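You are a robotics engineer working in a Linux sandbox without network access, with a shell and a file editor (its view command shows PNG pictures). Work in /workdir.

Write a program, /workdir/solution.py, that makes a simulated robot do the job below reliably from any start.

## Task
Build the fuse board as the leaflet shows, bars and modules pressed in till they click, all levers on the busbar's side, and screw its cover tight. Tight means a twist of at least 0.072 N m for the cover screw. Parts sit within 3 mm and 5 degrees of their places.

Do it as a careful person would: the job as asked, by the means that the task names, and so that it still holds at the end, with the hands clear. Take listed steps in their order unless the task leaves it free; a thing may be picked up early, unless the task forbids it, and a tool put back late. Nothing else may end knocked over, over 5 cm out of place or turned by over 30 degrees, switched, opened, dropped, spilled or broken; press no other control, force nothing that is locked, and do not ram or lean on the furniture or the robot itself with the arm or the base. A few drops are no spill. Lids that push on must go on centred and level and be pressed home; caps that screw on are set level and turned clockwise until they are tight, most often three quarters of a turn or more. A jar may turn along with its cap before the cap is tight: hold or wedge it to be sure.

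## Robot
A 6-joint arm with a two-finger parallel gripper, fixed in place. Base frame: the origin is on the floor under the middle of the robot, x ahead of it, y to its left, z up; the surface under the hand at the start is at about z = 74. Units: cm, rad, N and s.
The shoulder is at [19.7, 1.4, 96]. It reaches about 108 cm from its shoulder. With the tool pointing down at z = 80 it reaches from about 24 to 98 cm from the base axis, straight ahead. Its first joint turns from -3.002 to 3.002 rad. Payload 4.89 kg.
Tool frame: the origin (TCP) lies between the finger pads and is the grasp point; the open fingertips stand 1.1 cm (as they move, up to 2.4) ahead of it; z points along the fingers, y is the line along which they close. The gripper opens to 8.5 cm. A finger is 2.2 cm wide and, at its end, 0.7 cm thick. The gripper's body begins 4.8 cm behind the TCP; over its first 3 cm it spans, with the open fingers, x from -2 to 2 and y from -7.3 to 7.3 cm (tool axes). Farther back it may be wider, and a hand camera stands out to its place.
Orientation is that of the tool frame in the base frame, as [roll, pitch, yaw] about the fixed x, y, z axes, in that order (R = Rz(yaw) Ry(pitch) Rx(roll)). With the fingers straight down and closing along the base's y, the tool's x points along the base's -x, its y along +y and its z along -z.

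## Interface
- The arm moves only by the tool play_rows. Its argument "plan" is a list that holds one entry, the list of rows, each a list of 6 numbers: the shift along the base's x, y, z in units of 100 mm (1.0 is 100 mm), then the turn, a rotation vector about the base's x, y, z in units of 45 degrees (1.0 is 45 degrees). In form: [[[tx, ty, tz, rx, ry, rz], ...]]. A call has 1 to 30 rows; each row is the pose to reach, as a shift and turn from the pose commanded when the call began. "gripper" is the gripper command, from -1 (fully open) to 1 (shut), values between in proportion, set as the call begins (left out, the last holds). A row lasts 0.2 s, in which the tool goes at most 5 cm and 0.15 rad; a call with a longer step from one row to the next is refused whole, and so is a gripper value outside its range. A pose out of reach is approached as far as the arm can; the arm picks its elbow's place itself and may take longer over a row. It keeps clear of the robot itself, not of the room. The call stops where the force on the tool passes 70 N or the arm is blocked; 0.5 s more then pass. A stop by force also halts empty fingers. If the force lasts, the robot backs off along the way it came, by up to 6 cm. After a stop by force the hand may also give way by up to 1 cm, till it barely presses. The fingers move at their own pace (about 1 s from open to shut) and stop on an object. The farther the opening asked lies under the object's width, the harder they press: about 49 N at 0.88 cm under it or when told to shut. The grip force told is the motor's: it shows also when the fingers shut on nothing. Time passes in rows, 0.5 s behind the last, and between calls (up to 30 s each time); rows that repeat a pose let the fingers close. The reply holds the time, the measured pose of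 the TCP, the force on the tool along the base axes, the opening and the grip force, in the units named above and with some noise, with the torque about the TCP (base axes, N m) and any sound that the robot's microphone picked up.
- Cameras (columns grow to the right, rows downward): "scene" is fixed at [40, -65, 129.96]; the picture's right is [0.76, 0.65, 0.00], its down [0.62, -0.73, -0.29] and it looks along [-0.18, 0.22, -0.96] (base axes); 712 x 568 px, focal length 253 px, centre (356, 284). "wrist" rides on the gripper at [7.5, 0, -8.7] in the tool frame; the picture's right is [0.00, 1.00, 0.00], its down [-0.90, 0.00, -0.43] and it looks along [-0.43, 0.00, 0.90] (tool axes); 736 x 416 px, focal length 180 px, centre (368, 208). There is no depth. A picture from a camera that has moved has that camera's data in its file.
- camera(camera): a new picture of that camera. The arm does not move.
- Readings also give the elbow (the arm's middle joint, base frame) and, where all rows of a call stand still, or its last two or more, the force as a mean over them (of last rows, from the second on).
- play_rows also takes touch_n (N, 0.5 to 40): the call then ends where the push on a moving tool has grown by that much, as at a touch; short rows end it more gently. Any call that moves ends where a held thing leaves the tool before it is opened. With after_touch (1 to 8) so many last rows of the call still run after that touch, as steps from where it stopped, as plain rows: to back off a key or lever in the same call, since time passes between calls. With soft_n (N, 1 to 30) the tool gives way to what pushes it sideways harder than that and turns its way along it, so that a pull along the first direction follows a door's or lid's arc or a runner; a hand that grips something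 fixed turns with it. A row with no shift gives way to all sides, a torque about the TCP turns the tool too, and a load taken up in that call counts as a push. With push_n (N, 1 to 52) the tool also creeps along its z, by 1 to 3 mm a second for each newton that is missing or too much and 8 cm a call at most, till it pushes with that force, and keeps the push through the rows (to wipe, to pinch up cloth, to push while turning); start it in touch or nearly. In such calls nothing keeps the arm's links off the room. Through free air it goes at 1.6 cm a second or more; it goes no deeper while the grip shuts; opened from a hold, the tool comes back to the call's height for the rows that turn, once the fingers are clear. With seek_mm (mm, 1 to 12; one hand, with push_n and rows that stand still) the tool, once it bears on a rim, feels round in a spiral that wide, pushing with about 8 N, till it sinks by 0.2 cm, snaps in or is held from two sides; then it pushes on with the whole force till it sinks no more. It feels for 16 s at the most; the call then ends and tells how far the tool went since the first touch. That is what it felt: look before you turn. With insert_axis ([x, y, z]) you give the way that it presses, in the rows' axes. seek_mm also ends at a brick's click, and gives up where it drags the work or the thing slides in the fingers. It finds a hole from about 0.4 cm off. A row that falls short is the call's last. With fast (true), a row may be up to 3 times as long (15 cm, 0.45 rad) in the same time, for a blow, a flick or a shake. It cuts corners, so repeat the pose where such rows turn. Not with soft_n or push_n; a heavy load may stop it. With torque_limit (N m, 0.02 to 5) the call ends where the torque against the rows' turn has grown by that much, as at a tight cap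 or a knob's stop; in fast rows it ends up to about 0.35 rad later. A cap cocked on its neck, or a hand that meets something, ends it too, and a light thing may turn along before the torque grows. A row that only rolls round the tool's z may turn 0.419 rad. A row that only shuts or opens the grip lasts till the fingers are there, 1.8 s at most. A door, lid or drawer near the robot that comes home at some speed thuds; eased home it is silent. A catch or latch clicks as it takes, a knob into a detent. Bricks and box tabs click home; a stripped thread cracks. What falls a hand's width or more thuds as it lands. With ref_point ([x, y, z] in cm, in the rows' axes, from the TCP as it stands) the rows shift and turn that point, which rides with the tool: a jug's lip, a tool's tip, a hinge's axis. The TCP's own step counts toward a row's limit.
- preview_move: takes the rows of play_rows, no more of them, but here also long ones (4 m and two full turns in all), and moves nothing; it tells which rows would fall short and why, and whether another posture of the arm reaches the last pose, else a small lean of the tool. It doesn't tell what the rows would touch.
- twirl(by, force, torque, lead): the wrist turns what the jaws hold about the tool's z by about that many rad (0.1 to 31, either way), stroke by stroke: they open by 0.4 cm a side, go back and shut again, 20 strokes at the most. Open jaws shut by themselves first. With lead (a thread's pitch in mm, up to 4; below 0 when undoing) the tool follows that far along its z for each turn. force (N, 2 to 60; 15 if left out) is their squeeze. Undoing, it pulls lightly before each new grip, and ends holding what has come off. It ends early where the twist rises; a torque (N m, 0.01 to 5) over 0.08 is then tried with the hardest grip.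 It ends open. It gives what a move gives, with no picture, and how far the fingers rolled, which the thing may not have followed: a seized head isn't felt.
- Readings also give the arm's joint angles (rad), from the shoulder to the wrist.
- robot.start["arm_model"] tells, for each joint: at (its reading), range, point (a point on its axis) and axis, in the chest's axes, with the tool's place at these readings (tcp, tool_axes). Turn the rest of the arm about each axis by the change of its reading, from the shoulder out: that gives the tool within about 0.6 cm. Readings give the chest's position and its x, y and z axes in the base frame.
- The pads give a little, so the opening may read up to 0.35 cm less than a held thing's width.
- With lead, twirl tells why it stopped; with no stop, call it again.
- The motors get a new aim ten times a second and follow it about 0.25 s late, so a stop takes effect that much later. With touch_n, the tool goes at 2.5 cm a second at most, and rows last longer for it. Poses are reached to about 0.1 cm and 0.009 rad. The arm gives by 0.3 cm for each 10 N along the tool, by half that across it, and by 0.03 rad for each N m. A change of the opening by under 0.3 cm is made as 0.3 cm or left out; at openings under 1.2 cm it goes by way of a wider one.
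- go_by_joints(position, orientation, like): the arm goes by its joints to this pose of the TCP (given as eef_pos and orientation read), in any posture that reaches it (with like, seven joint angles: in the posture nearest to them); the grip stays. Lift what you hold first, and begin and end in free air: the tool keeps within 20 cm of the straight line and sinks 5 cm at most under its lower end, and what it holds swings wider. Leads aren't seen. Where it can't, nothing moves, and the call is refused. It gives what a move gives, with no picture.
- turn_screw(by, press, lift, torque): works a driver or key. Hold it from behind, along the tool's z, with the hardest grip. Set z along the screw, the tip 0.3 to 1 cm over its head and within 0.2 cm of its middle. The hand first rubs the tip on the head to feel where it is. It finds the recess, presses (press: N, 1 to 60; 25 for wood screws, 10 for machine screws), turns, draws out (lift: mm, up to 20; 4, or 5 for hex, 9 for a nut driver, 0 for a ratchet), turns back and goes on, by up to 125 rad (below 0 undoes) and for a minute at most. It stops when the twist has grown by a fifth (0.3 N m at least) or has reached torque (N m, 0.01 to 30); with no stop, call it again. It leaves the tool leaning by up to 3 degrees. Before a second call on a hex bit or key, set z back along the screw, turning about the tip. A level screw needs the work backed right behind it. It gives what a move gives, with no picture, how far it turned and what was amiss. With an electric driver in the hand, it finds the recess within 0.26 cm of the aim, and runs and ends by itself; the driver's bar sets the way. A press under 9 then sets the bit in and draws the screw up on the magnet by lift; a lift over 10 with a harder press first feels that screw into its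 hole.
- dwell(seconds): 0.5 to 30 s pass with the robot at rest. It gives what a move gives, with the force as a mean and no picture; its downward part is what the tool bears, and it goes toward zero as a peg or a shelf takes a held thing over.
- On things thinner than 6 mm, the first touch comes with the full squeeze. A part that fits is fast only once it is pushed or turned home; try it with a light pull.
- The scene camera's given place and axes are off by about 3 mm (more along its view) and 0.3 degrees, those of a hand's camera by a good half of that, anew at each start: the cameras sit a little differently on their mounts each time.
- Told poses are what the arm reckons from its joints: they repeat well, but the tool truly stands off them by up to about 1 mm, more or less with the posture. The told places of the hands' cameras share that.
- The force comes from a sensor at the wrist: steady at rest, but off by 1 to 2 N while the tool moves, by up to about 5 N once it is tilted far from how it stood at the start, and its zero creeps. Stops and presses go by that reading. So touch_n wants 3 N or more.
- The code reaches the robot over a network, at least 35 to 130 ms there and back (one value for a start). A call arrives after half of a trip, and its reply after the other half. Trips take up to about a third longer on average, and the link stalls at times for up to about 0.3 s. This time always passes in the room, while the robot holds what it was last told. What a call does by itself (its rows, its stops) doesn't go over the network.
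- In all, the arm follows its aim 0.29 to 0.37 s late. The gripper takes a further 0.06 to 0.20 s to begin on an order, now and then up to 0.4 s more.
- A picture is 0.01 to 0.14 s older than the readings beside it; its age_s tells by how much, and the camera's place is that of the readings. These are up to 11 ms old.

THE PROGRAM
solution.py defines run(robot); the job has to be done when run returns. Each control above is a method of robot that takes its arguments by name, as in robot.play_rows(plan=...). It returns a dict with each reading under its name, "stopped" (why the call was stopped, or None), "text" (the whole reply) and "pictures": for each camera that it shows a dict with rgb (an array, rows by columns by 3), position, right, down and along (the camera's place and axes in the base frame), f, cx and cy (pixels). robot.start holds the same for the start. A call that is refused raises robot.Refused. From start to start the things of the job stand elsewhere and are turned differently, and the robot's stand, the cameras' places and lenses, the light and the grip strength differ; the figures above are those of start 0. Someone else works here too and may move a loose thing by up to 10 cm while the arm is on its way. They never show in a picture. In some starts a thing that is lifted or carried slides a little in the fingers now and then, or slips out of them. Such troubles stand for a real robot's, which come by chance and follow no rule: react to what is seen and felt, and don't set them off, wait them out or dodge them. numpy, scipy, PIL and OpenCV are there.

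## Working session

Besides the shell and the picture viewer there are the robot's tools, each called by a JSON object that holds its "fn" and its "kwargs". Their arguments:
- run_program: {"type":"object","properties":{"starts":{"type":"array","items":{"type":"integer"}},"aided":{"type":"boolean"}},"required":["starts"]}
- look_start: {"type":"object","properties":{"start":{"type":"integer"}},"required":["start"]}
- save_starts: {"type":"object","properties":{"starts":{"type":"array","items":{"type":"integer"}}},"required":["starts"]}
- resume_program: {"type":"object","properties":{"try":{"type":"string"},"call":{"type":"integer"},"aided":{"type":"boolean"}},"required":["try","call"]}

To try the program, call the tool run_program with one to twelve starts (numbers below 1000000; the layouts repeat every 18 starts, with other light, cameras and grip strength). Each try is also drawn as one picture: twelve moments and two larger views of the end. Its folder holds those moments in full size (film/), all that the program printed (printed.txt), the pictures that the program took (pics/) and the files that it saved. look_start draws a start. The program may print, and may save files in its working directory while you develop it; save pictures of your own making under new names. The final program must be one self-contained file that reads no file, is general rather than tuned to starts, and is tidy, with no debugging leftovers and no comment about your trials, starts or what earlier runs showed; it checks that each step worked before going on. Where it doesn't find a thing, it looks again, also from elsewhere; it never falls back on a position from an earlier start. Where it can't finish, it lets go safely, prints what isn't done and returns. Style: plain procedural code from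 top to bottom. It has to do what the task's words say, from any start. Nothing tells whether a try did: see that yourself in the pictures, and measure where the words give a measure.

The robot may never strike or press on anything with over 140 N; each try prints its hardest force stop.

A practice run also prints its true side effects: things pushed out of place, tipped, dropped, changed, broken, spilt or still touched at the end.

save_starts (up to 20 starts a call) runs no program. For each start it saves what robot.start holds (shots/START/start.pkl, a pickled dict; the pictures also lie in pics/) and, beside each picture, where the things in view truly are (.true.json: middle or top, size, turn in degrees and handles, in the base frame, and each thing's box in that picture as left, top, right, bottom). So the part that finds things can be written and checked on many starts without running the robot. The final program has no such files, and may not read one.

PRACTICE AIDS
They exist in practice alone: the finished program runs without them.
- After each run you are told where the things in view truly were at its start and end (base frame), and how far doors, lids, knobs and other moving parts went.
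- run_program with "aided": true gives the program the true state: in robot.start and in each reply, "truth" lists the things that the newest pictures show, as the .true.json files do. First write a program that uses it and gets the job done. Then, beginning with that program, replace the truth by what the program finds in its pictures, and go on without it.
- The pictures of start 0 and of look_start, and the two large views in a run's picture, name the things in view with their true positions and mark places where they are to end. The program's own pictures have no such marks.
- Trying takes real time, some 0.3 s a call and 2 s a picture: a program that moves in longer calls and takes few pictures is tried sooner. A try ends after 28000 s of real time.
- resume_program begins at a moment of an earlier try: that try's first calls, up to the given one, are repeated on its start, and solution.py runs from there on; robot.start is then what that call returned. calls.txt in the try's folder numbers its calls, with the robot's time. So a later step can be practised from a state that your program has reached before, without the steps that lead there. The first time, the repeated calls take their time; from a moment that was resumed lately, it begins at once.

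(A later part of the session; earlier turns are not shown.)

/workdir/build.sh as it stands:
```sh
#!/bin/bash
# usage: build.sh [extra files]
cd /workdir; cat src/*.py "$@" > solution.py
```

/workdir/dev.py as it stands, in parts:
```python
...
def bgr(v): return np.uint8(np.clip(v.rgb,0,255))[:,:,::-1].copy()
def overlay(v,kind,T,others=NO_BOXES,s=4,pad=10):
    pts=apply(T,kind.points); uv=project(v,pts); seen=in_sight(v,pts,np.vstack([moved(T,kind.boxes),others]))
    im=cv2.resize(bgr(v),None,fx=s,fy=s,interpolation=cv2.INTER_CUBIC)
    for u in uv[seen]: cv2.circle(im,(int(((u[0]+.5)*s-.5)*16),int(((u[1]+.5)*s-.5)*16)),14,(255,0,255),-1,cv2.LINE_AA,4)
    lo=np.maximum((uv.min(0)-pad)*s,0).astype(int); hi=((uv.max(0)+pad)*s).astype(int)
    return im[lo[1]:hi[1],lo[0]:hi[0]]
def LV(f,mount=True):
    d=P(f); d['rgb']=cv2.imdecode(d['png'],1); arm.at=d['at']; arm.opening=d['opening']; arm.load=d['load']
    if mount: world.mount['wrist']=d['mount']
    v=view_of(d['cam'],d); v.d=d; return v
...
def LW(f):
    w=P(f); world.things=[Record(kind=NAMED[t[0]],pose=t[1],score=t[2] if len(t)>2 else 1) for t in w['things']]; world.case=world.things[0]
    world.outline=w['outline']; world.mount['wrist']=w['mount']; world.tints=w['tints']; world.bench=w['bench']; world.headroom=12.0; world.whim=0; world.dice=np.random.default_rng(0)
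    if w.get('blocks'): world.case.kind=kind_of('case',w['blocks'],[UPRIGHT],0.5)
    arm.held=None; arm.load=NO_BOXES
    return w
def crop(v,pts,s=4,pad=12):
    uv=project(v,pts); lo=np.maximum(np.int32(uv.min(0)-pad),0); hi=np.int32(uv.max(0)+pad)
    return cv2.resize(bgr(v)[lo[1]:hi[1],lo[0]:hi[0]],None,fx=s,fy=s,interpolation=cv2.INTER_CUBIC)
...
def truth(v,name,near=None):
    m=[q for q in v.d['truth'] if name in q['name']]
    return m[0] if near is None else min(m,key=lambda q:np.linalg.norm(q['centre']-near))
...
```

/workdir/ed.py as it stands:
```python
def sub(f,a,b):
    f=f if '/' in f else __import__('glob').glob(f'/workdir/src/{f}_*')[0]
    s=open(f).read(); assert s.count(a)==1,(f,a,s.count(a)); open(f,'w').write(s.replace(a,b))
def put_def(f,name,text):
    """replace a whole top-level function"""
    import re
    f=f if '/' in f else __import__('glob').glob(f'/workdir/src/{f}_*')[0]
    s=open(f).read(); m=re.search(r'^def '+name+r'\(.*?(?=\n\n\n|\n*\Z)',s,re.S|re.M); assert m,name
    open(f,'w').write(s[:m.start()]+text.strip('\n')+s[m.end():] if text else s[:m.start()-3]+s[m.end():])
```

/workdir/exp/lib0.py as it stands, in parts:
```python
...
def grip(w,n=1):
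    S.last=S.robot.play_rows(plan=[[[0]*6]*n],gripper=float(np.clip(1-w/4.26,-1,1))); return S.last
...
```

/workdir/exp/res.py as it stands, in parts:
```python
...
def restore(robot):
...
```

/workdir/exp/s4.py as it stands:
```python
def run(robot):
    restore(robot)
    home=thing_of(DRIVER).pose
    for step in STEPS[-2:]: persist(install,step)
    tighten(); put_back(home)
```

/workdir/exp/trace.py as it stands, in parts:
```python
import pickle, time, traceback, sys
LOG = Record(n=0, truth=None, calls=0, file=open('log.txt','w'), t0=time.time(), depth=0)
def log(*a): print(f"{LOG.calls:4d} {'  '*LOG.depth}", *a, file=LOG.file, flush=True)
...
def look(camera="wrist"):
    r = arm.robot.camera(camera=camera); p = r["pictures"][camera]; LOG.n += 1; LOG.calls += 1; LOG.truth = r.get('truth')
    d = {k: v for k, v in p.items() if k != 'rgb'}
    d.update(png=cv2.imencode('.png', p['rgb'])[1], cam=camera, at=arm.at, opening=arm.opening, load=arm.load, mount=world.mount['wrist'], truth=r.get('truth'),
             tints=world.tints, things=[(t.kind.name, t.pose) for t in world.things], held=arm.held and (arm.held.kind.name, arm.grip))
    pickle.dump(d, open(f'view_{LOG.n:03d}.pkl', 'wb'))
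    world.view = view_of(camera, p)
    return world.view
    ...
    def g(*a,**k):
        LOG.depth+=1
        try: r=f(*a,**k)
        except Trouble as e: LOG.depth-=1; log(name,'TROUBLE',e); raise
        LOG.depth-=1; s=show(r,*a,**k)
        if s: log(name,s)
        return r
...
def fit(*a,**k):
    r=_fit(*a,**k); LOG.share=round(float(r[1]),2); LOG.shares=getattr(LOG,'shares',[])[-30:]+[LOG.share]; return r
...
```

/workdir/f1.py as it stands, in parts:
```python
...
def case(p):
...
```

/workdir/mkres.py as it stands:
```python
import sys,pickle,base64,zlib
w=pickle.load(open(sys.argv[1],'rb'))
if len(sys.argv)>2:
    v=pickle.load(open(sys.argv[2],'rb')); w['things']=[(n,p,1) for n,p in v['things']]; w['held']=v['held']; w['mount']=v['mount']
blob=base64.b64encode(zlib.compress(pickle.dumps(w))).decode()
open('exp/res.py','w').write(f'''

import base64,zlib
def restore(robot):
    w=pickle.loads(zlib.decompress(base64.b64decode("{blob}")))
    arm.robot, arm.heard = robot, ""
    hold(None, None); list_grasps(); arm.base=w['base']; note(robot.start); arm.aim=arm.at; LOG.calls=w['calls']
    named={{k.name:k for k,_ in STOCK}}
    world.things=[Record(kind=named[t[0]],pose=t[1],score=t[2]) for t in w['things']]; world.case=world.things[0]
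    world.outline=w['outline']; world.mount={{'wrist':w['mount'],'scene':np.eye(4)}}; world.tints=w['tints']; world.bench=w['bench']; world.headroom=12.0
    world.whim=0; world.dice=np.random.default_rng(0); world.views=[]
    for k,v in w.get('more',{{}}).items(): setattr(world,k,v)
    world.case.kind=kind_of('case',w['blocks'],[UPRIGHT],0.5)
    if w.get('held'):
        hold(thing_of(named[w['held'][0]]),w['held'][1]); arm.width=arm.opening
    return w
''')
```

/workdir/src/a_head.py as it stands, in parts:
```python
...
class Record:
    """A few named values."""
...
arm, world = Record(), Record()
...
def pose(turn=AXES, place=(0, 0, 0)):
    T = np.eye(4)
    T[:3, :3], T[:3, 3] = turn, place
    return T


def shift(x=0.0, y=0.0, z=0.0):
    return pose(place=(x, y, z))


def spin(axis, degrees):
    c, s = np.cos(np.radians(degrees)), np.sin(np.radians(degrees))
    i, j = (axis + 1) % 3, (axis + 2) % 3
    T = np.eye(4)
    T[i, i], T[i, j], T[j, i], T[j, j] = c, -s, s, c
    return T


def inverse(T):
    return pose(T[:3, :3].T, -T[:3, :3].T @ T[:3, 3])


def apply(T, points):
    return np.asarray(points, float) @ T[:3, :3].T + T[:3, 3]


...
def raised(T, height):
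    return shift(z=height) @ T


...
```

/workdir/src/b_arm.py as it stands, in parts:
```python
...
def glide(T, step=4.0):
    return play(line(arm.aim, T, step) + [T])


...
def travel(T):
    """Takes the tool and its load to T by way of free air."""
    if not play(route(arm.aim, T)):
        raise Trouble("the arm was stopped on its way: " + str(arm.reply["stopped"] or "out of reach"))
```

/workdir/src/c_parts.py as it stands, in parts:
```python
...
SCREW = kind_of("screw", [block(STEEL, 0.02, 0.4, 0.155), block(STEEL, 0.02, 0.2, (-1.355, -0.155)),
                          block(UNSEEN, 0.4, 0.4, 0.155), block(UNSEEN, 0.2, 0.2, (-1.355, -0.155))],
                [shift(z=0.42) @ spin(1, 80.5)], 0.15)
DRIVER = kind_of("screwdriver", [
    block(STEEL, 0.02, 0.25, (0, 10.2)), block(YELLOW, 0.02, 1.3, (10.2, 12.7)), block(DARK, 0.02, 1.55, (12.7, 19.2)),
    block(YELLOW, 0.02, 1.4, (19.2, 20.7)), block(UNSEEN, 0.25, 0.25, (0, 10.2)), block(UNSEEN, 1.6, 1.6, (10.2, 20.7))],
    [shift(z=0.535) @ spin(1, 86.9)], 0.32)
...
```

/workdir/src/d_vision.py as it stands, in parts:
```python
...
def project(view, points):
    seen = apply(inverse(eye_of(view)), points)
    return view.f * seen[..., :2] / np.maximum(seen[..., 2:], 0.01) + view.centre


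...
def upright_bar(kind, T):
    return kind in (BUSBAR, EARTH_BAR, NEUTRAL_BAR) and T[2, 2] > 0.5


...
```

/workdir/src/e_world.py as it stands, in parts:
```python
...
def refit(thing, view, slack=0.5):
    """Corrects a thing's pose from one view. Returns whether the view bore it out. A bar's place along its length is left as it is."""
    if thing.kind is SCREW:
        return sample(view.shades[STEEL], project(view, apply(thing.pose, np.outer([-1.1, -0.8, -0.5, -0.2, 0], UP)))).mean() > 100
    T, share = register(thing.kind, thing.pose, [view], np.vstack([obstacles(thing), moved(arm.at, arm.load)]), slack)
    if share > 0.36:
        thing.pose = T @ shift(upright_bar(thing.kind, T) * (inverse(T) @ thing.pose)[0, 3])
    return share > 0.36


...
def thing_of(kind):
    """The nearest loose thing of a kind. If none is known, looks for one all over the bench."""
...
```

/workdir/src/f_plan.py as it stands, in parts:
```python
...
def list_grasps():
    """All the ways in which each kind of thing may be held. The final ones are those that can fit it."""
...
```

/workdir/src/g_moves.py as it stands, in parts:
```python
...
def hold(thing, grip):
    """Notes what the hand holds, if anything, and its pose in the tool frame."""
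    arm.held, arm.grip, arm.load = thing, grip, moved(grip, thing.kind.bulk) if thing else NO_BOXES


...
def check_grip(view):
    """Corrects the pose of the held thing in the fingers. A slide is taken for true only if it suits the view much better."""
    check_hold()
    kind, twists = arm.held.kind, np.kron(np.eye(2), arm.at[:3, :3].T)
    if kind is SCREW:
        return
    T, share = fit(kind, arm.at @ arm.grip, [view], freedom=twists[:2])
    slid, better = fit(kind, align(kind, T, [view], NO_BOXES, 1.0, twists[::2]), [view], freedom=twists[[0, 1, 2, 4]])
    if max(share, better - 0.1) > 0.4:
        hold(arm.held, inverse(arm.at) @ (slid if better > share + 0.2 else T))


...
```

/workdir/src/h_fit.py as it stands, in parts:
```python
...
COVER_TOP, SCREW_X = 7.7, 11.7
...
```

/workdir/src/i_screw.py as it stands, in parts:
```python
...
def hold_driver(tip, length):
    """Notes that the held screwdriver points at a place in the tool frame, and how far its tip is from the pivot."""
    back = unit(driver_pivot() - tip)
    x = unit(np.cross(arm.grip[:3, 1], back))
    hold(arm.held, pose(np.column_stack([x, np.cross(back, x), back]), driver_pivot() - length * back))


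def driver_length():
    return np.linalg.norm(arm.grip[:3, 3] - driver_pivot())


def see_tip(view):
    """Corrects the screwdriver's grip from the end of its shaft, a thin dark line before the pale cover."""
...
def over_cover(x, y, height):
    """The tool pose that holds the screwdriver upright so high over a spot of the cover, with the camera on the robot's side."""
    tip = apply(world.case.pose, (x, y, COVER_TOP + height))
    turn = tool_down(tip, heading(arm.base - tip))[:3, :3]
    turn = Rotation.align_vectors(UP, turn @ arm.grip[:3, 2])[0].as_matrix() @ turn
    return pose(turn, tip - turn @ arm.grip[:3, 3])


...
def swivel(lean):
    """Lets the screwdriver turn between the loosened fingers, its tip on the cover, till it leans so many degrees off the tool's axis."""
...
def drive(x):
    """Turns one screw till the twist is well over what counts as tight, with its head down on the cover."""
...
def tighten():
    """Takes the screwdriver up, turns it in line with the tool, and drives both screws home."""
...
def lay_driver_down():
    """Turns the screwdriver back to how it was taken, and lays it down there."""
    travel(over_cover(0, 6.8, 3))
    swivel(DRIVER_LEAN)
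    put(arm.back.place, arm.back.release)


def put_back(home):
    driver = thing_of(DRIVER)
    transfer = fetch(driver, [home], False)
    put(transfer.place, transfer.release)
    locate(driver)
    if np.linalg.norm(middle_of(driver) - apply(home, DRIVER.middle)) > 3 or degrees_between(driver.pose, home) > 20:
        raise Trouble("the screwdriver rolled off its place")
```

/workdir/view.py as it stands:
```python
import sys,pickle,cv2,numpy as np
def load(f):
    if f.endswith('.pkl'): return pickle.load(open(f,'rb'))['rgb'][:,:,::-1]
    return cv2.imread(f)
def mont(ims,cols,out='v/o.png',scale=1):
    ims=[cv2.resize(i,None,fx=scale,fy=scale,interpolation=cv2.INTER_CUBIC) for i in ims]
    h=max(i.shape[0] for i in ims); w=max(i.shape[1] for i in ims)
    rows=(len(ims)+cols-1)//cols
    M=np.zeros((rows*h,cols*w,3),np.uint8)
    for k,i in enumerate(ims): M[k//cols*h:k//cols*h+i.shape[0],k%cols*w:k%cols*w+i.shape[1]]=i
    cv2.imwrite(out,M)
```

{"fn": "resume_program", "kwargs": {"try": "033_start54", "call": 1062, "aided": true}}

```text
start 54: the program crashed; ended at 2148 s after 5 calls; force stops 0; side effects: none; picture: runs/034_start54/film.png
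truly, at the start (base frame, cm): fuse board case middle [63.1, -48.6, 77.7], turned 126.0 degrees; cable entry middle [54.0, -28.2, 75.7], turned -23.0 degrees; cable entry middle [68.0, -10.4, 75.7], turned 38.0 degrees; fuse board cover middle [85.8, -29.3, 75.3], turned -132.0 degrees; earth bar middle [20.3, -69.7, 74.6], turned 73.0 degrees; neutral bar middle [14.8, -64.8, 74.6], turned 38.0 degrees; busbar middle [45.0, -35.2, 75.3], turned -138.0 degrees; main switch middle [32.8, -51.9, 75.8], turned 105.0 degrees; earth leakage switch middle [32.7, -86.7, 75.8], turned -102.0 degrees; orange lever breaker middle [30.7, -67.8, 77.9], turned -133.0 degrees; orange lever breaker middle [42.9, -59.6, 77.9], turned -122.0 degrees; blue lever breaker middle [52.2, -62.1, 77.9], turned -132.0 degrees; blue lever breaker middle [44.4, -71.5, 77.9], turned -148.0 degrees; green lever breaker middle [48.7, -84.2, 77.9], turned -166.0 degrees; green lever breaker middle [37.9, -63.3, 77.9], turned -145.0 degrees; blanking module middle [65.5, -23.0, 74.9], turned 29.0 degrees
truly, at the end (base frame, cm): fuse board case middle [63.1, -48.5, 77.7], turned 126.0 degrees; cable entry middle [51.6, -49.5, 79.7], turned -55.0 degrees; cable entry middle [58.7, -59.1, 79.7], turned -54.0 degrees; fuse board cover middle [63.0, -48.4, 81.9], turned 126.0 degrees; main switch middle [58.3, -41.9, 80.4], turned 126.0 degrees; earth leakage switch middle [60.4, -44.8, 80.4], turned 126.0 degrees; orange lever breaker middle [63.1, -48.5, 80.4], turned 126.0 degrees; orange lever breaker middle [62.0, -47.0, 80.4], turned 126.0 degrees; blue lever breaker middle [64.1, -49.9, 80.4], turned 126.0 degrees; blue lever breaker middle [65.2, -51.4, 80.4], turned 126.0 degrees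; green lever breaker middle [67.3, -54.3, 80.4], turned 126.0 degrees; green lever breaker middle [66.2, -52.9, 80.4], turned 126.0 degrees; blanking module middle [68.3, -55.8, 80.0], turned 126.0 degrees; cover screw middle [58.9, -21.0, 74.3], turned 44.0 degrees; screw holder middle [77.8, -6.4, 74.6], turned -135.0 degrees; yellow screwdriver middle [82.1, -11.3, 75.5], turned -131.0 degrees
Traceback (most recent call last):
  File "solution.py", line 1625, in run
    for step in STEPS[-2:]: persist(install,step)
                            ~~~~~~~^^^^^^^^^^^^^^
  File "solution.py", line 1605, in persist
    return _persist(job2,*d)
  File "solution.py", line 1508, in persist
    return job(*details)
  File "solution.py", line 1604, in job2
    return job(*d)
  File "solution.py", line 1556, in g
    try: r=f(*a,**k)
           ~^^^^^^^^
  File "solution.py", line 1345, in install
    transfer = fetch(thing, [case.pose @ step.site @ spin(2, turn) for turn in step.turns], True)
  File "solution.py", line 1239, in fetch
    pick(thing, transfer.grasp, transfer.opening)
    ~~~~^^^^^^^^^^^^^^^^^^^^^^^^^^^^^^^^^^^^^^^^^
  File "solution.py", line 1556, in g
    try: r=f(*a,**k)
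           ~^^^^^^^^
  File "solution.py", line 1125, in pick
    if not refit(thing, look()) or distance(expected, thing.pose) > 0.6:
           ~~~~~^^^^^^^^^^^^^^^
  File "solution.py", line 1571, in refit
    T=t.pose; r=_refit(t,v,*a); log('refit',t.kind.name,r,LOG.share,'view',LOG.n,'moved',(t.pose-T)[:2,3].round(2),round(degrees_between(t.pose,T),1),err(t.kind,t.pose)); return r
                                                          ^^^^^^^^^
AttributeError: 'Record' object has no attribute 'share'. Did you mean: 'shares'?
```

```bash
cd /workdir && sed -i 's/LOG = Record(n=0,/LOG = Record(share=0, shares=[], n=0,/' exp/trace.py && ./build.sh exp/trace.py exp/res.py exp/s4.py
```

```text
(no output)
```

{"fn": "resume_program", "kwargs": {"try": "033_start54", "call": 1062, "aided": true}}

```text
start 54: the program crashed; ended at 2406 s after 109 calls; force stops 0; side effects: none; picture: runs/035_start54/film.png
truly, at the start (base frame, cm): fuse board case middle [63.1, -48.6, 77.7], turned 126.0 degrees; cable entry middle [54.0, -28.2, 75.7], turned -23.0 degrees; cable entry middle [68.0, -10.4, 75.7], turned 38.0 degrees; fuse board cover middle [85.8, -29.3, 75.3], turned -132.0 degrees; earth bar middle [20.3, -69.7, 74.6], turned 73.0 degrees; neutral bar middle [14.8, -64.8, 74.6], turned 38.0 degrees; busbar middle [45.0, -35.2, 75.3], turned -138.0 degrees; main switch middle [32.8, -51.9, 75.8], turned 105.0 degrees; earth leakage switch middle [32.7, -86.7, 75.8], turned -102.0 degrees; orange lever breaker middle [30.7, -67.8, 77.9], turned -133.0 degrees; orange lever breaker middle [42.9, -59.6, 77.9], turned -122.0 degrees; blue lever breaker middle [52.2, -62.1, 77.9], turned -132.0 degrees; blue lever breaker middle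 [44.4, -71.5, 77.9], turned -148.0 degrees; green lever breaker middle [48.7, -84.2, 77.9], turned -166.0 degrees; green lever breaker middle [37.9, -63.3, 77.9], turned -145.0 degrees; blanking module middle [65.5, -23.0, 74.9], turned 29.0 degrees
truly, at the end (base frame, cm): fuse board case middle [63.0, -48.5, 77.7], turned 126.0 degrees; cable entry middle [51.5, -49.4, 79.7], turned -55.0 degrees; cable entry middle [58.6, -59.1, 79.7], turned -54.0 degrees; fuse board cover middle [63.0, -48.4, 81.9], turned 126.0 degrees; main switch middle [58.3, -41.9, 80.4], turned 126.0 degrees; earth leakage switch middle [60.4, -44.8, 80.4], turned 126.0 degrees; orange lever breaker middle [63.0, -48.5, 80.4], turned 126.0 degrees; orange lever breaker middle [62.0, -47.0, 80.4], turned 126.0 degrees; blue lever breaker middle [64.1, -49.9, 80.4], turned 126.0 degrees; blue lever breaker middle [65.1, -51.4, 80.4], turned 126.0 degrees; green lever breaker middle [67.2, -54.3, 80.4], turned 126.0 degrees; green lever breaker middle [66.2, -52.8, 80.4], turned 126.0 degrees; blanking module middle [68.3, -55.8, 80.0], turned 126.0 degrees; yellow screwdriver middle [82.1, -11.3, 75.5], turned -131.0 degrees; screw holder middle [77.8, -6.4, 74.6], turned -135.0 degrees
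Traceback (most recent call last):
  File "solution.py", line 1626, in run
    tighten(); put_back(home)
    ~~~~~~~^^
  File "solution.py", line 1556, in g
    try: r=f(*a,**k)
           ~^^^^^^^^
  File "solution.py", line 1462, in tighten
    fetch(driver, [case.pose @ shift(0, 6.8, COVER_TOP + 3) @ spin(2, turn) for turn in range(0, 360, 15)], True)
    ~~~~~^^^^^^^^^^^^^^^^^^^^^^^^^^^^^^^^^^^^^^^^^^^^^^^^^^^^^^^^^^^^^^^^^^^^^^^^^^^^^^^^^^^^^^^^^^^^^^^^^^^^^^^^
  File "solution.py", line 1239, in fetch
    pick(thing, transfer.grasp, transfer.opening)
    ~~~~^^^^^^^^^^^^^^^^^^^^^^^^^^^^^^^^^^^^^^^^^
  File "solution.py", line 1556, in g
    try: r=f(*a,**k)
           ~^^^^^^^^
  File "solution.py", line 1126, in pick
    raise Trouble(f"the {thing.kind.name} is no longer where it was seen")
<run_path>.Trouble: the screwdriver is no longer where it was seen
```

```bash
cd /workdir && cat > lg <<'E'
#!/bin/bash
# lg RUN FROM TO [width]
sed 's/  */ /g' runs/$1*/log.txt | awk -v a=${2:-0} -v b=${3:-99999} '$1>=a && $1<=b' | grep -v "^ *[0-9]* find \| neighbours \|put done" | awk '/ tap /{n++; if(n>6) next} !/ tap /{n=0} {print}' | cut -c1-${4:-160}
E
chmod +x lg; ./lg 035 0 99999 330
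```

```text
1065 confirm screw True view 1 [ 58.3 -20.89 74.42] yaw 174.0 up [-0.99 0. 0.17] err [-0.01 0.05 0.02] tyaw 44.0 tilt 78
1065 plan screw last False w 0.8 back [-0.99 0. 0.17] open 2.4/2.4 to [ 31.57 -61.17 74.42] yaw -15.0 up [-0.99 0. 0.17] q [-1.4 0.7 1.7 2.4 1.6 2. ]
1068 refit screw True 0 view 2 moved [0. 0.] 0.0 err [-0.01 0.05 0.02] tyaw 44.0 tilt 78
1074 touch 0.26 over aim; z 2.36 F [-1.1 1.1 1.6]
1077 pick screw w 0.9 grip 37.6
1080 grip [] view 3 changed [0. 0. 0.] 0.0 err [ 0.06 -0.02 -0.07] tyaw -148.0 tilt 75
1083 touch 0.59 over aim; z 2.49 F [-0.9 1.2 0.7]
1090 confirm screw True view 4 [ 31.52 -61.11 74.42] yaw -16.3 up [-0.99 0. 0.17] err [0.05 0.06 0.02] tyaw -144.0 tilt 78
1090 plan screw last True w 0.8 back [-0.38 -0. 0.92] open 2.4/1.4 to [ 56.2 -38.83 82.7 ] yaw -114.5 up [0. 0. 1.] q [-0.7 0.5 1.8 2.4 1.9 1.3]
1093 refit screw True 0 view 5 moved [0. 0.] 0.0 err [0.05 0.06 0.02] tyaw -144.0 tilt 78
1099 touch 0.27 over aim; z 2.15 F [-1.6 1.3 2.6]
1102 pick screw w 0.9 grip 37.5
1104 grip [] view 6 changed [0. 0. 0.] 0.0 err [ 0. -0.14 -0.05] tyaw 79.0 tilt 3
1104 refit case True 0.59 view 6 moved [ 0.1 -0.03] 0.3 err [-0. 0.12 0. ] tyaw 126.0 tilt 0
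1109 tap -0.21 at [11.67 0.02 8.5 ] F [-1. -0.4 1.5]
1109 seat screw h -0.21 off [-0.03 0.02]
1113 install DONE screw t 2258 real 77 cpu 2
1116 confirm screw True view 7 [79.47 0.83 74.42] yaw -157.7 up [-0.99 0. 0.17] err [-0.08 0.05 0.02] tyaw 75.0 tilt 78
1116 plan screw last False w 0.8 back [-0.99 0. 0.17] open 2.4/2.4 to [ 31.57 -61.17 74.42] yaw -15.0 up [-0.99 0. 0.17] q [-1.4 0.7 1.7 2.4 1.6 2. ]
1119 refit screw True 0.25 view 8 moved [0. 0.] 0.0 err [-0.08 0.05 0.02] tyaw 75.0 tilt 78
1125 touch 0.26 over aim; z 2.36 F [-0.8 1.1 1.7]
1128 pick screw w 0.9 grip 38.1
1131 grip [0.25] view 9 changed [0. 0. 0.] 0.0 err [ 0.06 -0.07 -0.03] tyaw -148.0 tilt 75
1135 touch 0.59 over aim; z 2.49 F [-0.7 1.3 1.8]
1142 confirm screw True view 10 [ 31.48 -61.05 74.42] yaw -15.7 up [-0.99 0. 0.17] err [0.01 0.01 0.02] tyaw -144.0 tilt 78
1142 plan screw last True w 0.8 back [-0.28 -0. 0.96] open 2.4/1.4 to [ 69.95 -57.86 82.7 ] yaw 65.9 up [0. 0. 1.] q [-1. 1.2 0.5 1.5 1.3 -2.1]
1145 refit screw True 0.25 view 11 moved [0. 0.] 0.0 err [0.01 0.01 0.02] tyaw -144.0 tilt 78
1151 touch 0.3 over aim; z 2.01 F [-1.3 0.8 3.3]
1154 pick screw w 0.9 grip 37.4
1157 grip [] view 12 changed [0. 0. 0.] 0.0 err [ 0.04 0.04 -0.08] tyaw -99.0 tilt 3
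1157 refit case True 0.66 view 12 moved [-0.07 -0.08] 0.0 err [-0.07 0.04 0. ] tyaw 126.0 tilt 0
1161 tap -0.43 at [-11.72 -0.02 8.27] F [0. 1.7 1.9]
1161 seat screw h -0.43 off [-0.03 -0.02]
1165 install DONE screw t 2386 real 159 cpu 3
1167 confirm case True view 13 [ 63. -48.42 74. ] yaw 125.7 up [0. 0. 1.] err [0. 0.08 0. ] tyaw 126.0 tilt 0
1169 confirm screwdriver True view 14 [ 75.44 -18.85 74.54] yaw 48.9 up [-1. 0. 0.05] err [ 0.13 0.23 -0.41] tyaw -131.0 tilt 0
1169 plan screwdriver last False w 3.26 back [-1. 0. 0.] open 4.9/4.9 to [ 71. -31.36 74.54] yaw 90.0 up [-1. 0. 0.05] q [-0.5 0.7 1.6 2.3 1.5 1.1]
1172 refit screwdriver True 0.51 view 15 moved [-0.45 -0.49] 0.2 err [-0.28 -0.28 -0.41] tyaw -131.0 tilt 0
1172 pick TROUBLE the screwdriver is no longer where it was seen
1172 tighten TROUBLE the screwdriver is no longer where it was seen
```

```bash
cd /workdir && cat > t16.py <<'E'
from dev import *
ims=[]
d='runs/035_start54/'; LW(d+'state_1164.pkl')
v=LV(d+'view_015.pkl'); T=[T for n,T in v.d['things'] if n=='screwdriver'][0]; print(truth(v,'screwdriver'))
for n in (14,15):
    v=LV(d+f'view_{n:03d}.pkl')
    im=overlay(v,DRIVER,T,s=4,pad=8); ims.append(im if im.shape[1]>im.shape[0] else np.rot90(im).copy())
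    print([f"{(inverse(T)@S)[2,3]:.2f}:{sh:.2f}" for S,sh in (fit(DRIVER,T@shift(z=z),[v]) for z in np.arange(-1,1.1,.25))])
v=LV(d+'view_013.pkl'); ims.append(np.hstack([crop(v,apply(world.case.pose,[(x,0,7.7)]),4,22)[:170,:170] for x in (11.7,-11.7)]))
mont(ims,2)
E
python t16.py
```

```text
{'name': 'yellow screwdriver', 'centre': [82.1, -11.3, 75.5], 'size': [20.4, 3.4, 3.1], 'yaw': -131.0, 'tilt': 0, 'foot_top_z': [74.0, 77.1], 'handles': [[85.8, -7.0, 75.5]]}
['-0.82:0.43', '-0.82:0.43', '-0.37:0.48', '0.00:0.67', '0.00:0.67', '-0.00:0.67', '0.68:0.48', '0.67:0.47', '1.03:0.49']
['-0.70:0.53', '-0.69:0.52', '-0.67:0.52', '-0.46:0.45', '-0.03:0.41', '-0.03:0.42', '0.42:0.44', '0.76:0.40', '1.01:0.43']
```

View /workdir/v/o.png

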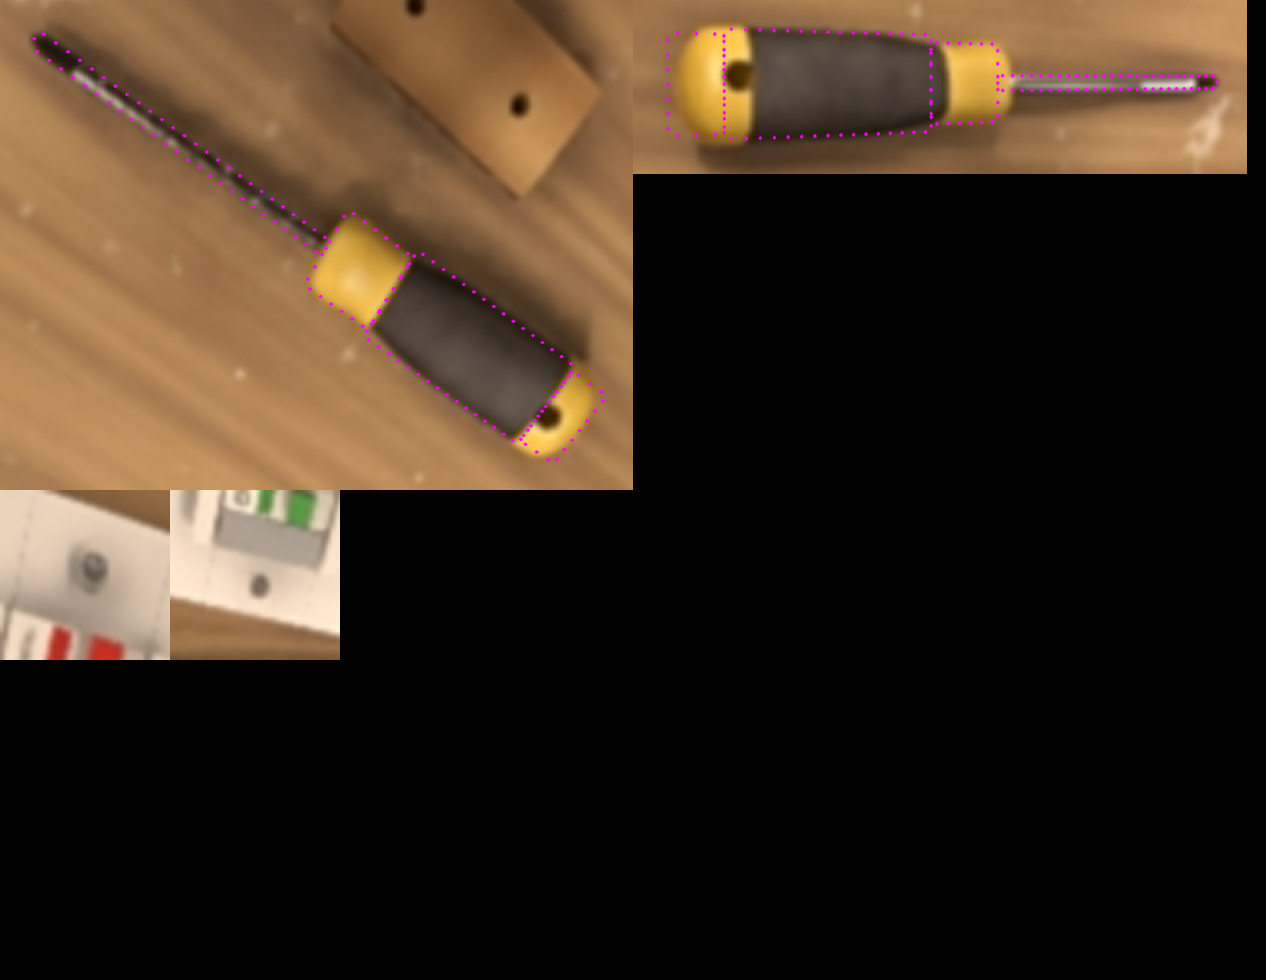

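```bash
cd /workdir && python - <<'E'
from ed import *
sub('e','''        thing.pose = T @ shift(upright_bar(thing.kind, T) * (inverse(T) @ thing.pose)[0, 3])
''','''        lengthwise = (upright_bar(thing.kind, T), False, thing.kind is DRIVER)
        thing.pose = T @ shift(*(inverse(T) @ thing.pose)[:3, 3] * lengthwise)
''')
sub('e',"A bar's place along its length is left as it is.","Long, thin things keep their place lengthwise.")
sub('g','if kind is SCREW:\n        return','if kind in (SCREW, DRIVER):\n        return')
E
cat > exp/s4.py <<'E'
def run(robot):
    restore(robot)
    home=thing_of(DRIVER).pose
    tighten(); put_back(home)
E
tail -3 runs/035_start54/calls.txt; grep -n "^116[45]" runs/035_start54/calls.txt | cut -c1-150; python mkres.py runs/035_start54/state_1164.pkl && ./build.sh exp/trace.py exp/res.py exp/s4.py
```

```text
1169 2399.6 s play_rows
1170 2405.6 s play_rows
1171 2405.7 s camera
1164:1164 2385.5 s play_rows
1165:1165 2391.3 s play_rows
```

{"fn": "resume_program", "kwargs": {"try": "035_start54", "call": 1164, "aided": true}}

```text
start 54: the program crashed; ended at 2467 s after 39 calls; force stops 0; side effects: none; picture: runs/036_start54/film.png
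truly, at the start (base frame, cm): fuse board case middle [63.1, -48.6, 77.7], turned 126.0 degrees; cable entry middle [54.0, -28.2, 75.7], turned -23.0 degrees; cable entry middle [68.0, -10.4, 75.7], turned 38.0 degrees; fuse board cover middle [85.8, -29.3, 75.3], turned -132.0 degrees; earth bar middle [20.3, -69.7, 74.6], turned 73.0 degrees; neutral bar middle [14.8, -64.8, 74.6], turned 38.0 degrees; busbar middle [45.0, -35.2, 75.3], turned -138.0 degrees; main switch middle [32.8, -51.9, 75.8], turned 105.0 degrees; earth leakage switch middle [32.7, -86.7, 75.8], turned -102.0 degrees; orange lever breaker middle [30.7, -67.8, 77.9], turned -133.0 degrees; orange lever breaker middle [42.9, -59.6, 77.9], turned -122.0 degrees; blue lever breaker middle [52.2, -62.1, 77.9], turned -132.0 degrees; blue lever breaker middle [44.4, -71.5, 77.9], turned -148.0 degrees; green lever breaker middle [48.7, -84.2, 77.9], turned -166.0 degrees; green lever breaker middle [37.9, -63.3, 77.9], turned -145.0 degrees; blanking module middle [65.5, -23.0, 74.9], turned 29.0 degrees
truly, at the end (base frame, cm): fuse board case middle [63.1, -48.5, 77.7], turned 126.0 degrees; cable entry middle [51.6, -49.5, 79.7], turned -55.0 degrees; cable entry middle [58.7, -59.1, 79.7], turned -54.0 degrees; fuse board cover middle [63.0, -48.4, 81.9], turned 126.0 degrees; main switch middle [58.3, -41.9, 80.4], turned 126.0 degrees; earth leakage switch middle [60.4, -44.8, 80.4], turned 126.0 degrees; orange lever breaker middle [63.1, -48.5, 80.4], turned 126.0 degrees; orange lever breaker middle [62.0, -47.0, 80.4], turned 126.0 degrees; blue lever breaker middle [64.1, -49.9, 80.4], turned 126.0 degrees; blue lever breaker middle [65.2, -51.4, 80.4], turned 126.0 degrees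; green lever breaker middle [67.3, -54.3, 80.4], turned 126.0 degrees; green lever breaker middle [66.2, -52.9, 80.4], turned 126.0 degrees; blanking module middle [68.3, -55.8, 80.0], turned 126.0 degrees; screw holder middle [77.8, -6.4, 74.6], turned -135.0 degrees; yellow screwdriver middle [88.0, -29.0, 74.8], turned -151.0 degrees
Traceback (most recent call last):
  File "solution.py", line 1626, in run
    tighten(); put_back(home)
    ~~~~~~~^^
  File "solution.py", line 1557, in g
    try: r=f(*a,**k)
           ~^^^^^^^^
  File "solution.py", line 1464, in tighten
    travel(over_cover(0, 6.8, 3))
    ~~~~~~^^^^^^^^^^^^^^^^^^^^^^^
  File "solution.py", line 328, in travel
    raise Trouble("the arm was stopped on its way: " + str(arm.reply["stopped"] or "out of reach"))
<run_path>.Trouble: the arm was stopped on its way: stopped in row 6: the held thing left the tool; the commanded pose is now the measured one
```

```bash
cd /workdir && ./lg 036 0 99999 330
```

```text
1168 confirm case True view 1 [ 63.02 -48.4 74. ] yaw 125.9 up [0. 0. 1.] err [-0.08 0.1 0. ] tyaw 126.0 tilt 0
1170 confirm screwdriver True view 2 [ 75.44 -18.85 74.54] yaw 48.9 up [-1. 0. 0.05] err [ 0.14 0.23 -0.41] tyaw -131.0 tilt 0
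1170 plan screwdriver last False w 3.26 back [-1. 0. 0.] open 4.9/4.9 to [ 71. -31.36 74.54] yaw 90.0 up [-1. 0. 0.05] q [-0.5 0.7 1.6 2.3 1.5 1.1]
1173 refit screwdriver True 0.45 view 3 moved [-0.05 0.04] 0.3 err [ 0.14 0.23 -0.37] tyaw -131.0 tilt 0
1180 pick screwdriver w 3.33 grip 37.7
1182 grip [0.39, 0.45] view 4 changed [0. 0. 0.] 0.0 err [ 0.03 0.26 -0.4 ] tyaw -90.0 tilt 0
1185 touch 0.65 over aim; z 2.86 F [-0.9 0.9 1.8]
1192 confirm screwdriver True view 5 [ 70.96 -31.28 74.54] yaw 90.0 up [-1. 0. 0.05] err [-0.05 0.26 -0.41] tyaw -90.0 tilt 0
1192 plan screwdriver last True w 3.26 back [-0.52 0. 0.86] open 4.9/4.9 to [ 57.51 -52.39 84.7 ] yaw -69.1 up [0. 0. 1.] q [-0.9 0.4 1.6 2.5 1.7 0.2]
1196 refit screwdriver True 0.49 view 6 moved [ 0.17 -0. ] 0.2 err [ 0.09 0.25 -0.38] tyaw -90.0 tilt 0
1203 pick screwdriver w 3.36 grip 37.8
1204 . [ 70.85 -15.64 89.35] F [-1.5 -0.8 -0.4] w 0.0 stopped in row 6: the held thing left the tool; the commanded pose is now the measured one ['heard: thud']
1204 tighten TROUBLE the arm was stopped on its way: stopped in row 6: the held thing left the tool; the commanded pose is now the measured one
```

```bash
cd /workdir && ls runs/036_start54/film; tail -8 runs/036_start54/calls.txt; python - <<'E'
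import cv2,glob
from view import mont
fs=sorted(glob.glob('runs/036_start54/film/*'))
ims=[cv2.imread(f) for f in fs[-4:]]; print([i.shape for i in ims])
mont([cv2.resize(i,(520,int(520*i.shape[0]/i.shape[1]))) for i in ims],2)
E
```

```text
00_2138s.png
01_2138s.png
02_2251s.png
03_2251s.png
04_2251s.png
05_2251s.png
06_2376s.png
07_2376s.png
08_2376s.png
09_2376s.png
10_2467s.png
11_2467s.png
1196 2450.4 s play_rows
1197 2451.6 s play_rows
1198 2457.2 s play_rows
1199 2458.4 s play_rows
1200 2461.1 s play_rows
1201 2463.0 s play_rows
1202 2464.8 s play_rows
1203 2466.7 s play_rows
[(400, 640, 3), (400, 640, 3), (400, 640, 3), (400, 640, 3)]
```

View /workdir/v/o.png

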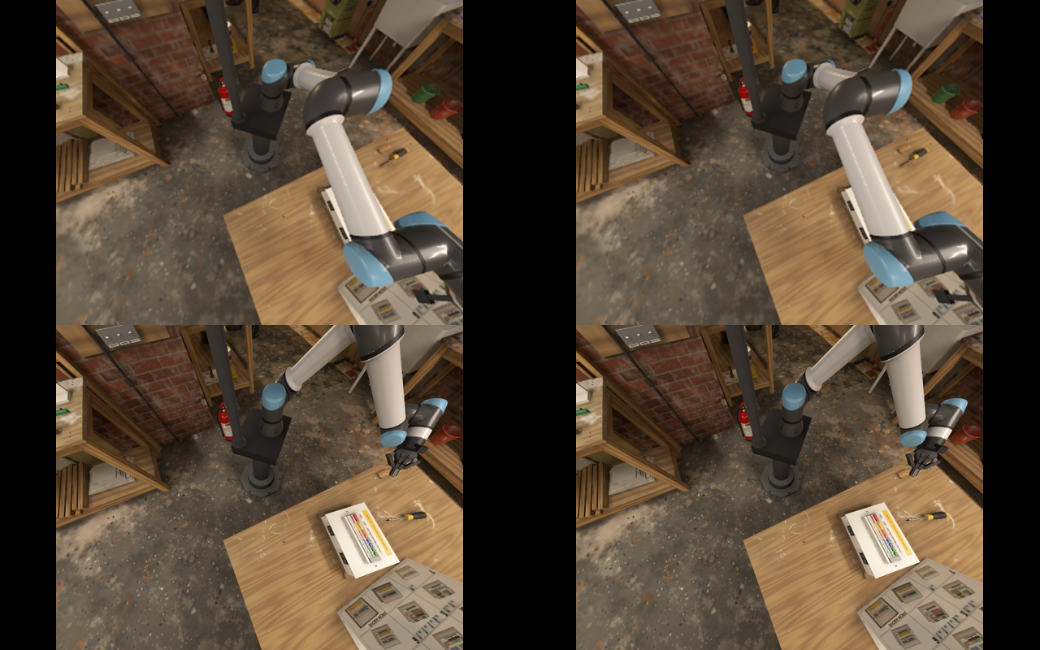

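```bash
cd /workdir && cat > exp/s5.py <<'E'
def run(robot):
    restore(robot); LOG.verbose=1; arm.aim=arm.at
    look()
    for k in range(6):
        if not glide(raised(arm.aim,2),.5): break
        log(arm.reply['torque'],arm.reply['grip_force'])
    look()
    for k in range(2):
        glide(raised(arm.aim,-8)); glide(raised(arm.aim,8))
    look()
E
./build.sh exp/trace.py exp/res.py exp/s5.py
```

```text
(no output)
```

{"fn": "resume_program", "kwargs": {"try": "036_start54", "call": 1202}}

```text
start 54: the program ran to its end; ended at 2482 s after 13 calls; force stops 0; side effects: fb driver is still touched; picture: runs/037_start54/film.png
truly, at the start (base frame, cm): fuse board case middle [63.1, -48.6, 77.7], turned 126.0 degrees; cable entry middle [54.0, -28.2, 75.7], turned -23.0 degrees; cable entry middle [68.0, -10.4, 75.7], turned 38.0 degrees; fuse board cover middle [85.8, -29.3, 75.3], turned -132.0 degrees; earth bar middle [20.3, -69.7, 74.6], turned 73.0 degrees; neutral bar middle [14.8, -64.8, 74.6], turned 38.0 degrees; busbar middle [45.0, -35.2, 75.3], turned -138.0 degrees; main switch middle [32.8, -51.9, 75.8], turned 105.0 degrees; earth leakage switch middle [32.7, -86.7, 75.8], turned -102.0 degrees; orange lever breaker middle [30.7, -67.8, 77.9], turned -133.0 degrees; orange lever breaker middle [42.9, -59.6, 77.9], turned -122.0 degrees; blue lever breaker middle [52.2, -62.1, 77.9], turned -132.0 degrees; blue lever breaker middle [44.4, -71.5, 77.9], turned -148.0 degrees; green lever breaker middle [48.7, -84.2, 77.9], turned -166.0 degrees; green lever breaker middle [37.9, -63.3, 77.9], turned -145.0 degrees; blanking module middle [65.5, -23.0, 74.9], turned 29.0 degrees
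truly, at the end (base frame, cm): fuse board case middle [63.1, -48.5, 77.7], turned 126.0 degrees; cable entry middle [51.6, -49.5, 79.7], turned -55.0 degrees; cable entry middle [58.7, -59.1, 79.7], turned -54.0 degrees; fuse board cover middle [63.0, -48.4, 81.9], turned 126.0 degrees; main switch middle [58.3, -41.9, 80.4], turned 126.0 degrees; earth leakage switch middle [60.4, -44.8, 80.4], turned 126.0 degrees; orange lever breaker middle [63.1, -48.5, 80.4], turned 126.0 degrees; orange lever breaker middle [62.0, -47.0, 80.4], turned 126.0 degrees; blue lever breaker middle [64.1, -49.9, 80.4], turned 126.0 degrees; blue lever breaker middle [65.2, -51.4, 80.4], turned 126.0 degrees; green lever breaker middle [67.3, -54.3, 80.4], turned 126.0 degrees; green lever breaker middle [66.2, -52.9, 80.4], turned 126.0 degrees; blanking module middle [68.3, -55.8, 80.0], turned 126.0 degrees; yellow screwdriver middle [71.1, -21.3, 89.5], turned -90.0 degrees; screw holder middle [77.8, -6.4, 74.6], turned -135.0 degrees
```

```bash
cd /workdir && ./lg 037 0 99999 200
```

```text
1167 . [ 71.05 -13.39 80.42] F [-1.9 -1.8 -1.6] w 3.36 None []
1167 [0.1, -0.08, 0.2] 37.5
1168 . [ 71.05 -13.4 82.41] F [-2. -0.8 -0.9] w 3.36 None []
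1168 [0.12, -0.1, 0.2] 37.9
1169 . [ 71.08 -13.44 84.36] F [-2.1 -1.1 -1.1] w 3.36 None []
1169 [0.11, -0.11, 0.2] 37.8
1170 . [ 71.09 -13.43 86.39] F [-1.8 -1.6 -1.4] w 3.36 None []
1170 [0.12, -0.09, 0.17] 37.9
1171 . [ 71.08 -13.44 88.35] F [-2.1 -1.2 -1.2] w 3.36 None []
1171 [0.11, -0.14, 0.23] 37.7
1172 . [ 71.05 -13.46 90.34] F [-2.3 -0.4 -1.5] w 3.36 None []
1172 [0.01, -0.13, 0.26] 37.3
1174 . [ 71.08 -13.41 82.35] F [-2. -0.9 -0.4] w 3.36 None []
1175 . [ 71.1 -13.44 90.36] F [-2. -0.8 -1.9] w 3.36 None []
1176 . [ 71.01 -13.38 82.36] F [-1.5 -1.6 -1.5] w 3.36 None []
1177 . [ 71.08 -13.4 90.36] F [-2.3 -0.3 -1.8] w 3.36 None []
```

```bash
cd /workdir && cat > exp/s5.py <<'E'
def run(robot):
    restore(robot); arm.aim=arm.at
    d=thing_of(DRIVER); home=d.pose; g=[g for g in DRIVER.grasps if g.final and g.pose[1,1]>0][0]
    hold(d,inverse(g.pose)); arm.width=arm.opening; arm.back=Record(place=shift(71,-31.3,74.54)@spin(2,90)@pose(DRIVER.rests[0][:3,:3]),release=4.9)
    look()
    travel(over_cover(0, 6.8, 3))
    for x in (SCREW_X, -SCREW_X):
        swivel(0)
        drive(x)
    lay_driver_down()
    put_back(home)
E
./build.sh exp/trace.py exp/res.py exp/s5.py
```

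```text
(no output)
```

{"fn": "resume_program", "kwargs": {"try": "036_start54", "call": 1202}}

```text
start 54: the program crashed; ended at 2476 s after 5 calls; force stops 0; side effects: fb driver is still touched; picture: runs/038_start54/film.png
truly, at the start (base frame, cm): fuse board case middle [63.1, -48.6, 77.7], turned 126.0 degrees; cable entry middle [54.0, -28.2, 75.7], turned -23.0 degrees; cable entry middle [68.0, -10.4, 75.7], turned 38.0 degrees; fuse board cover middle [85.8, -29.3, 75.3], turned -132.0 degrees; earth bar middle [20.3, -69.7, 74.6], turned 73.0 degrees; neutral bar middle [14.8, -64.8, 74.6], turned 38.0 degrees; busbar middle [45.0, -35.2, 75.3], turned -138.0 degrees; main switch middle [32.8, -51.9, 75.8], turned 105.0 degrees; earth leakage switch middle [32.7, -86.7, 75.8], turned -102.0 degrees; orange lever breaker middle [30.7, -67.8, 77.9], turned -133.0 degrees; orange lever breaker middle [42.9, -59.6, 77.9], turned -122.0 degrees; blue lever breaker middle [52.2, -62.1, 77.9], turned -132.0 degrees; blue lever breaker middle [44.4, -71.5, 77.9], turned -148.0 degrees; green lever breaker middle [48.7, -84.2, 77.9], turned -166.0 degrees; green lever breaker middle [37.9, -63.3, 77.9], turned -145.0 degrees; blanking module middle [65.5, -23.0, 74.9], turned 29.0 degrees
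truly, at the end (base frame, cm): fuse board case middle [63.1, -48.5, 77.7], turned 126.0 degrees; cable entry middle [51.6, -49.5, 79.7], turned -55.0 degrees; cable entry middle [58.7, -59.1, 79.7], turned -54.0 degrees; fuse board cover middle [63.0, -48.4, 81.9], turned 126.0 degrees; main switch middle [58.3, -41.9, 80.4], turned 126.0 degrees; earth leakage switch middle [60.4, -44.8, 80.4], turned 126.0 degrees; orange lever breaker middle [63.1, -48.5, 80.4], turned 126.0 degrees; orange lever breaker middle [62.0, -47.0, 80.4], turned 126.0 degrees; blue lever breaker middle [64.1, -49.9, 80.4], turned 126.0 degrees; blue lever breaker middle [65.2, -51.4, 80.4], turned 126.0 degrees; green lever breaker middle [67.3, -54.3, 80.4], turned 126.0 degrees; green lever breaker middle [66.2, -52.9, 80.4], turned 126.0 degrees; blanking module middle [68.3, -55.8, 80.0], turned 126.0 degrees; yellow screwdriver middle [57.2, -52.2, 94.8], turned 134.0 degrees; fuse board leaflet middle [81.9, -70.9, 87.3], turned -132.0 degrees
Traceback (most recent call last):
  File "solution.py", line 1630, in run
    swivel(0)
    ~~~~~~^^^
  File "solution.py", line 1557, in g
    try: r=f(*a,**k)
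           ~^^^^^^^^
  File "solution.py", line 1425, in swivel
    stand_on_cover()
    ~~~~~~~~~~~~~~^^
  File "solution.py", line 1557, in g
    try: r=f(*a,**k)
           ~^^^^^^^^
  File "solution.py", line 1412, in stand_on_cover
    see_tip(view)
    ~~~~~~~^^^^^^
  File "solution.py", line 1557, in g
    try: r=f(*a,**k)
           ~^^^^^^^^
  File "solution.py", line 1387, in see_tip
    shaft = dark * (labels == np.bincount(labels.ravel(), dark.ravel() * (dark > 0.12)).argmax())
                                                          ~~~~~~~~~~~~~^~~~~~~~~~~~~~~
ValueError: operands could not be broadcast together with shapes (16704,) (144,116)
```

```bash
cd /workdir && ./lg 038 0 99999 420
```

```text
(no output)
```

```bash
cd /workdir && sed -i 's/dark.ravel() \* (dark > 0.12))/(dark * (dark > 0.12)).ravel())/' src/i_screw.py && cat > t16.py <<'E'
from dev import *
ims=[]
list_grasps(); g=[g for g in DRIVER.grasps if g.final and g.pose[1,1]>0][0]
for f,axial in (('runs/038_start54/view_002.pkl',0),('runs/029_start4/view_001.pkl',0),('runs/031_start4/view_002.pkl',1),('runs/031_start4/view_003.pkl',1),('runs/032_start4/view_001.pkl',1)):
    v=LV(f); arm.width=3.36; hold(Record(kind=DRIVER),inverse(g.pose))
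    if axial: hold_driver(np.array([0,0,18.]),driver_length())
    t0=arm.grip[:3,3].copy(); p0=project(v,apply(arm.at,t0))
    try: see_tip(v)
    except Trouble as e: print(e)
    p=project(v,apply(arm.at,arm.grip[:3,3])); print(t0.round(2),arm.grip[:3,3].round(2),p0.round(1),p.round(1))
    lo=np.int32(p0)-(20,26); im=cv2.resize(bgr(v)[lo[1]:lo[1]+50,lo[0]:lo[0]+40],None,fx=6,fy=6,interpolation=cv2.INTER_CUBIC)
    for q,c in((p0,(255,0,0)),(p,(0,0,255))): cv2.circle(im,tuple(np.int32((q-lo+.5)*6)),2,c,-1)
    ims.append(im)
mont(ims,5)
E
python t16.py
```

```text
[ 8.5   0.   15.84] [ 8.47  0.2  15.86] [366.5 112.6] [368.1 112.9]
[ 8.5   0.   15.84] [ 8.43  0.32 15.88] [367.4 112.5] [370.  113.1]
[ 0.    0.   18.16] [ 0.48  2.08 18.03] [367.2 176. ] [381.  173.1]
[ 0.    0.   18.16] [ 0.62  2.06 18.02] [367.3 175.7] [381.  171.9]
[ 0.    0.   18.16] [-0.14 -0.07 18.16] [367.9 176.2] [367.4 177.1]
```

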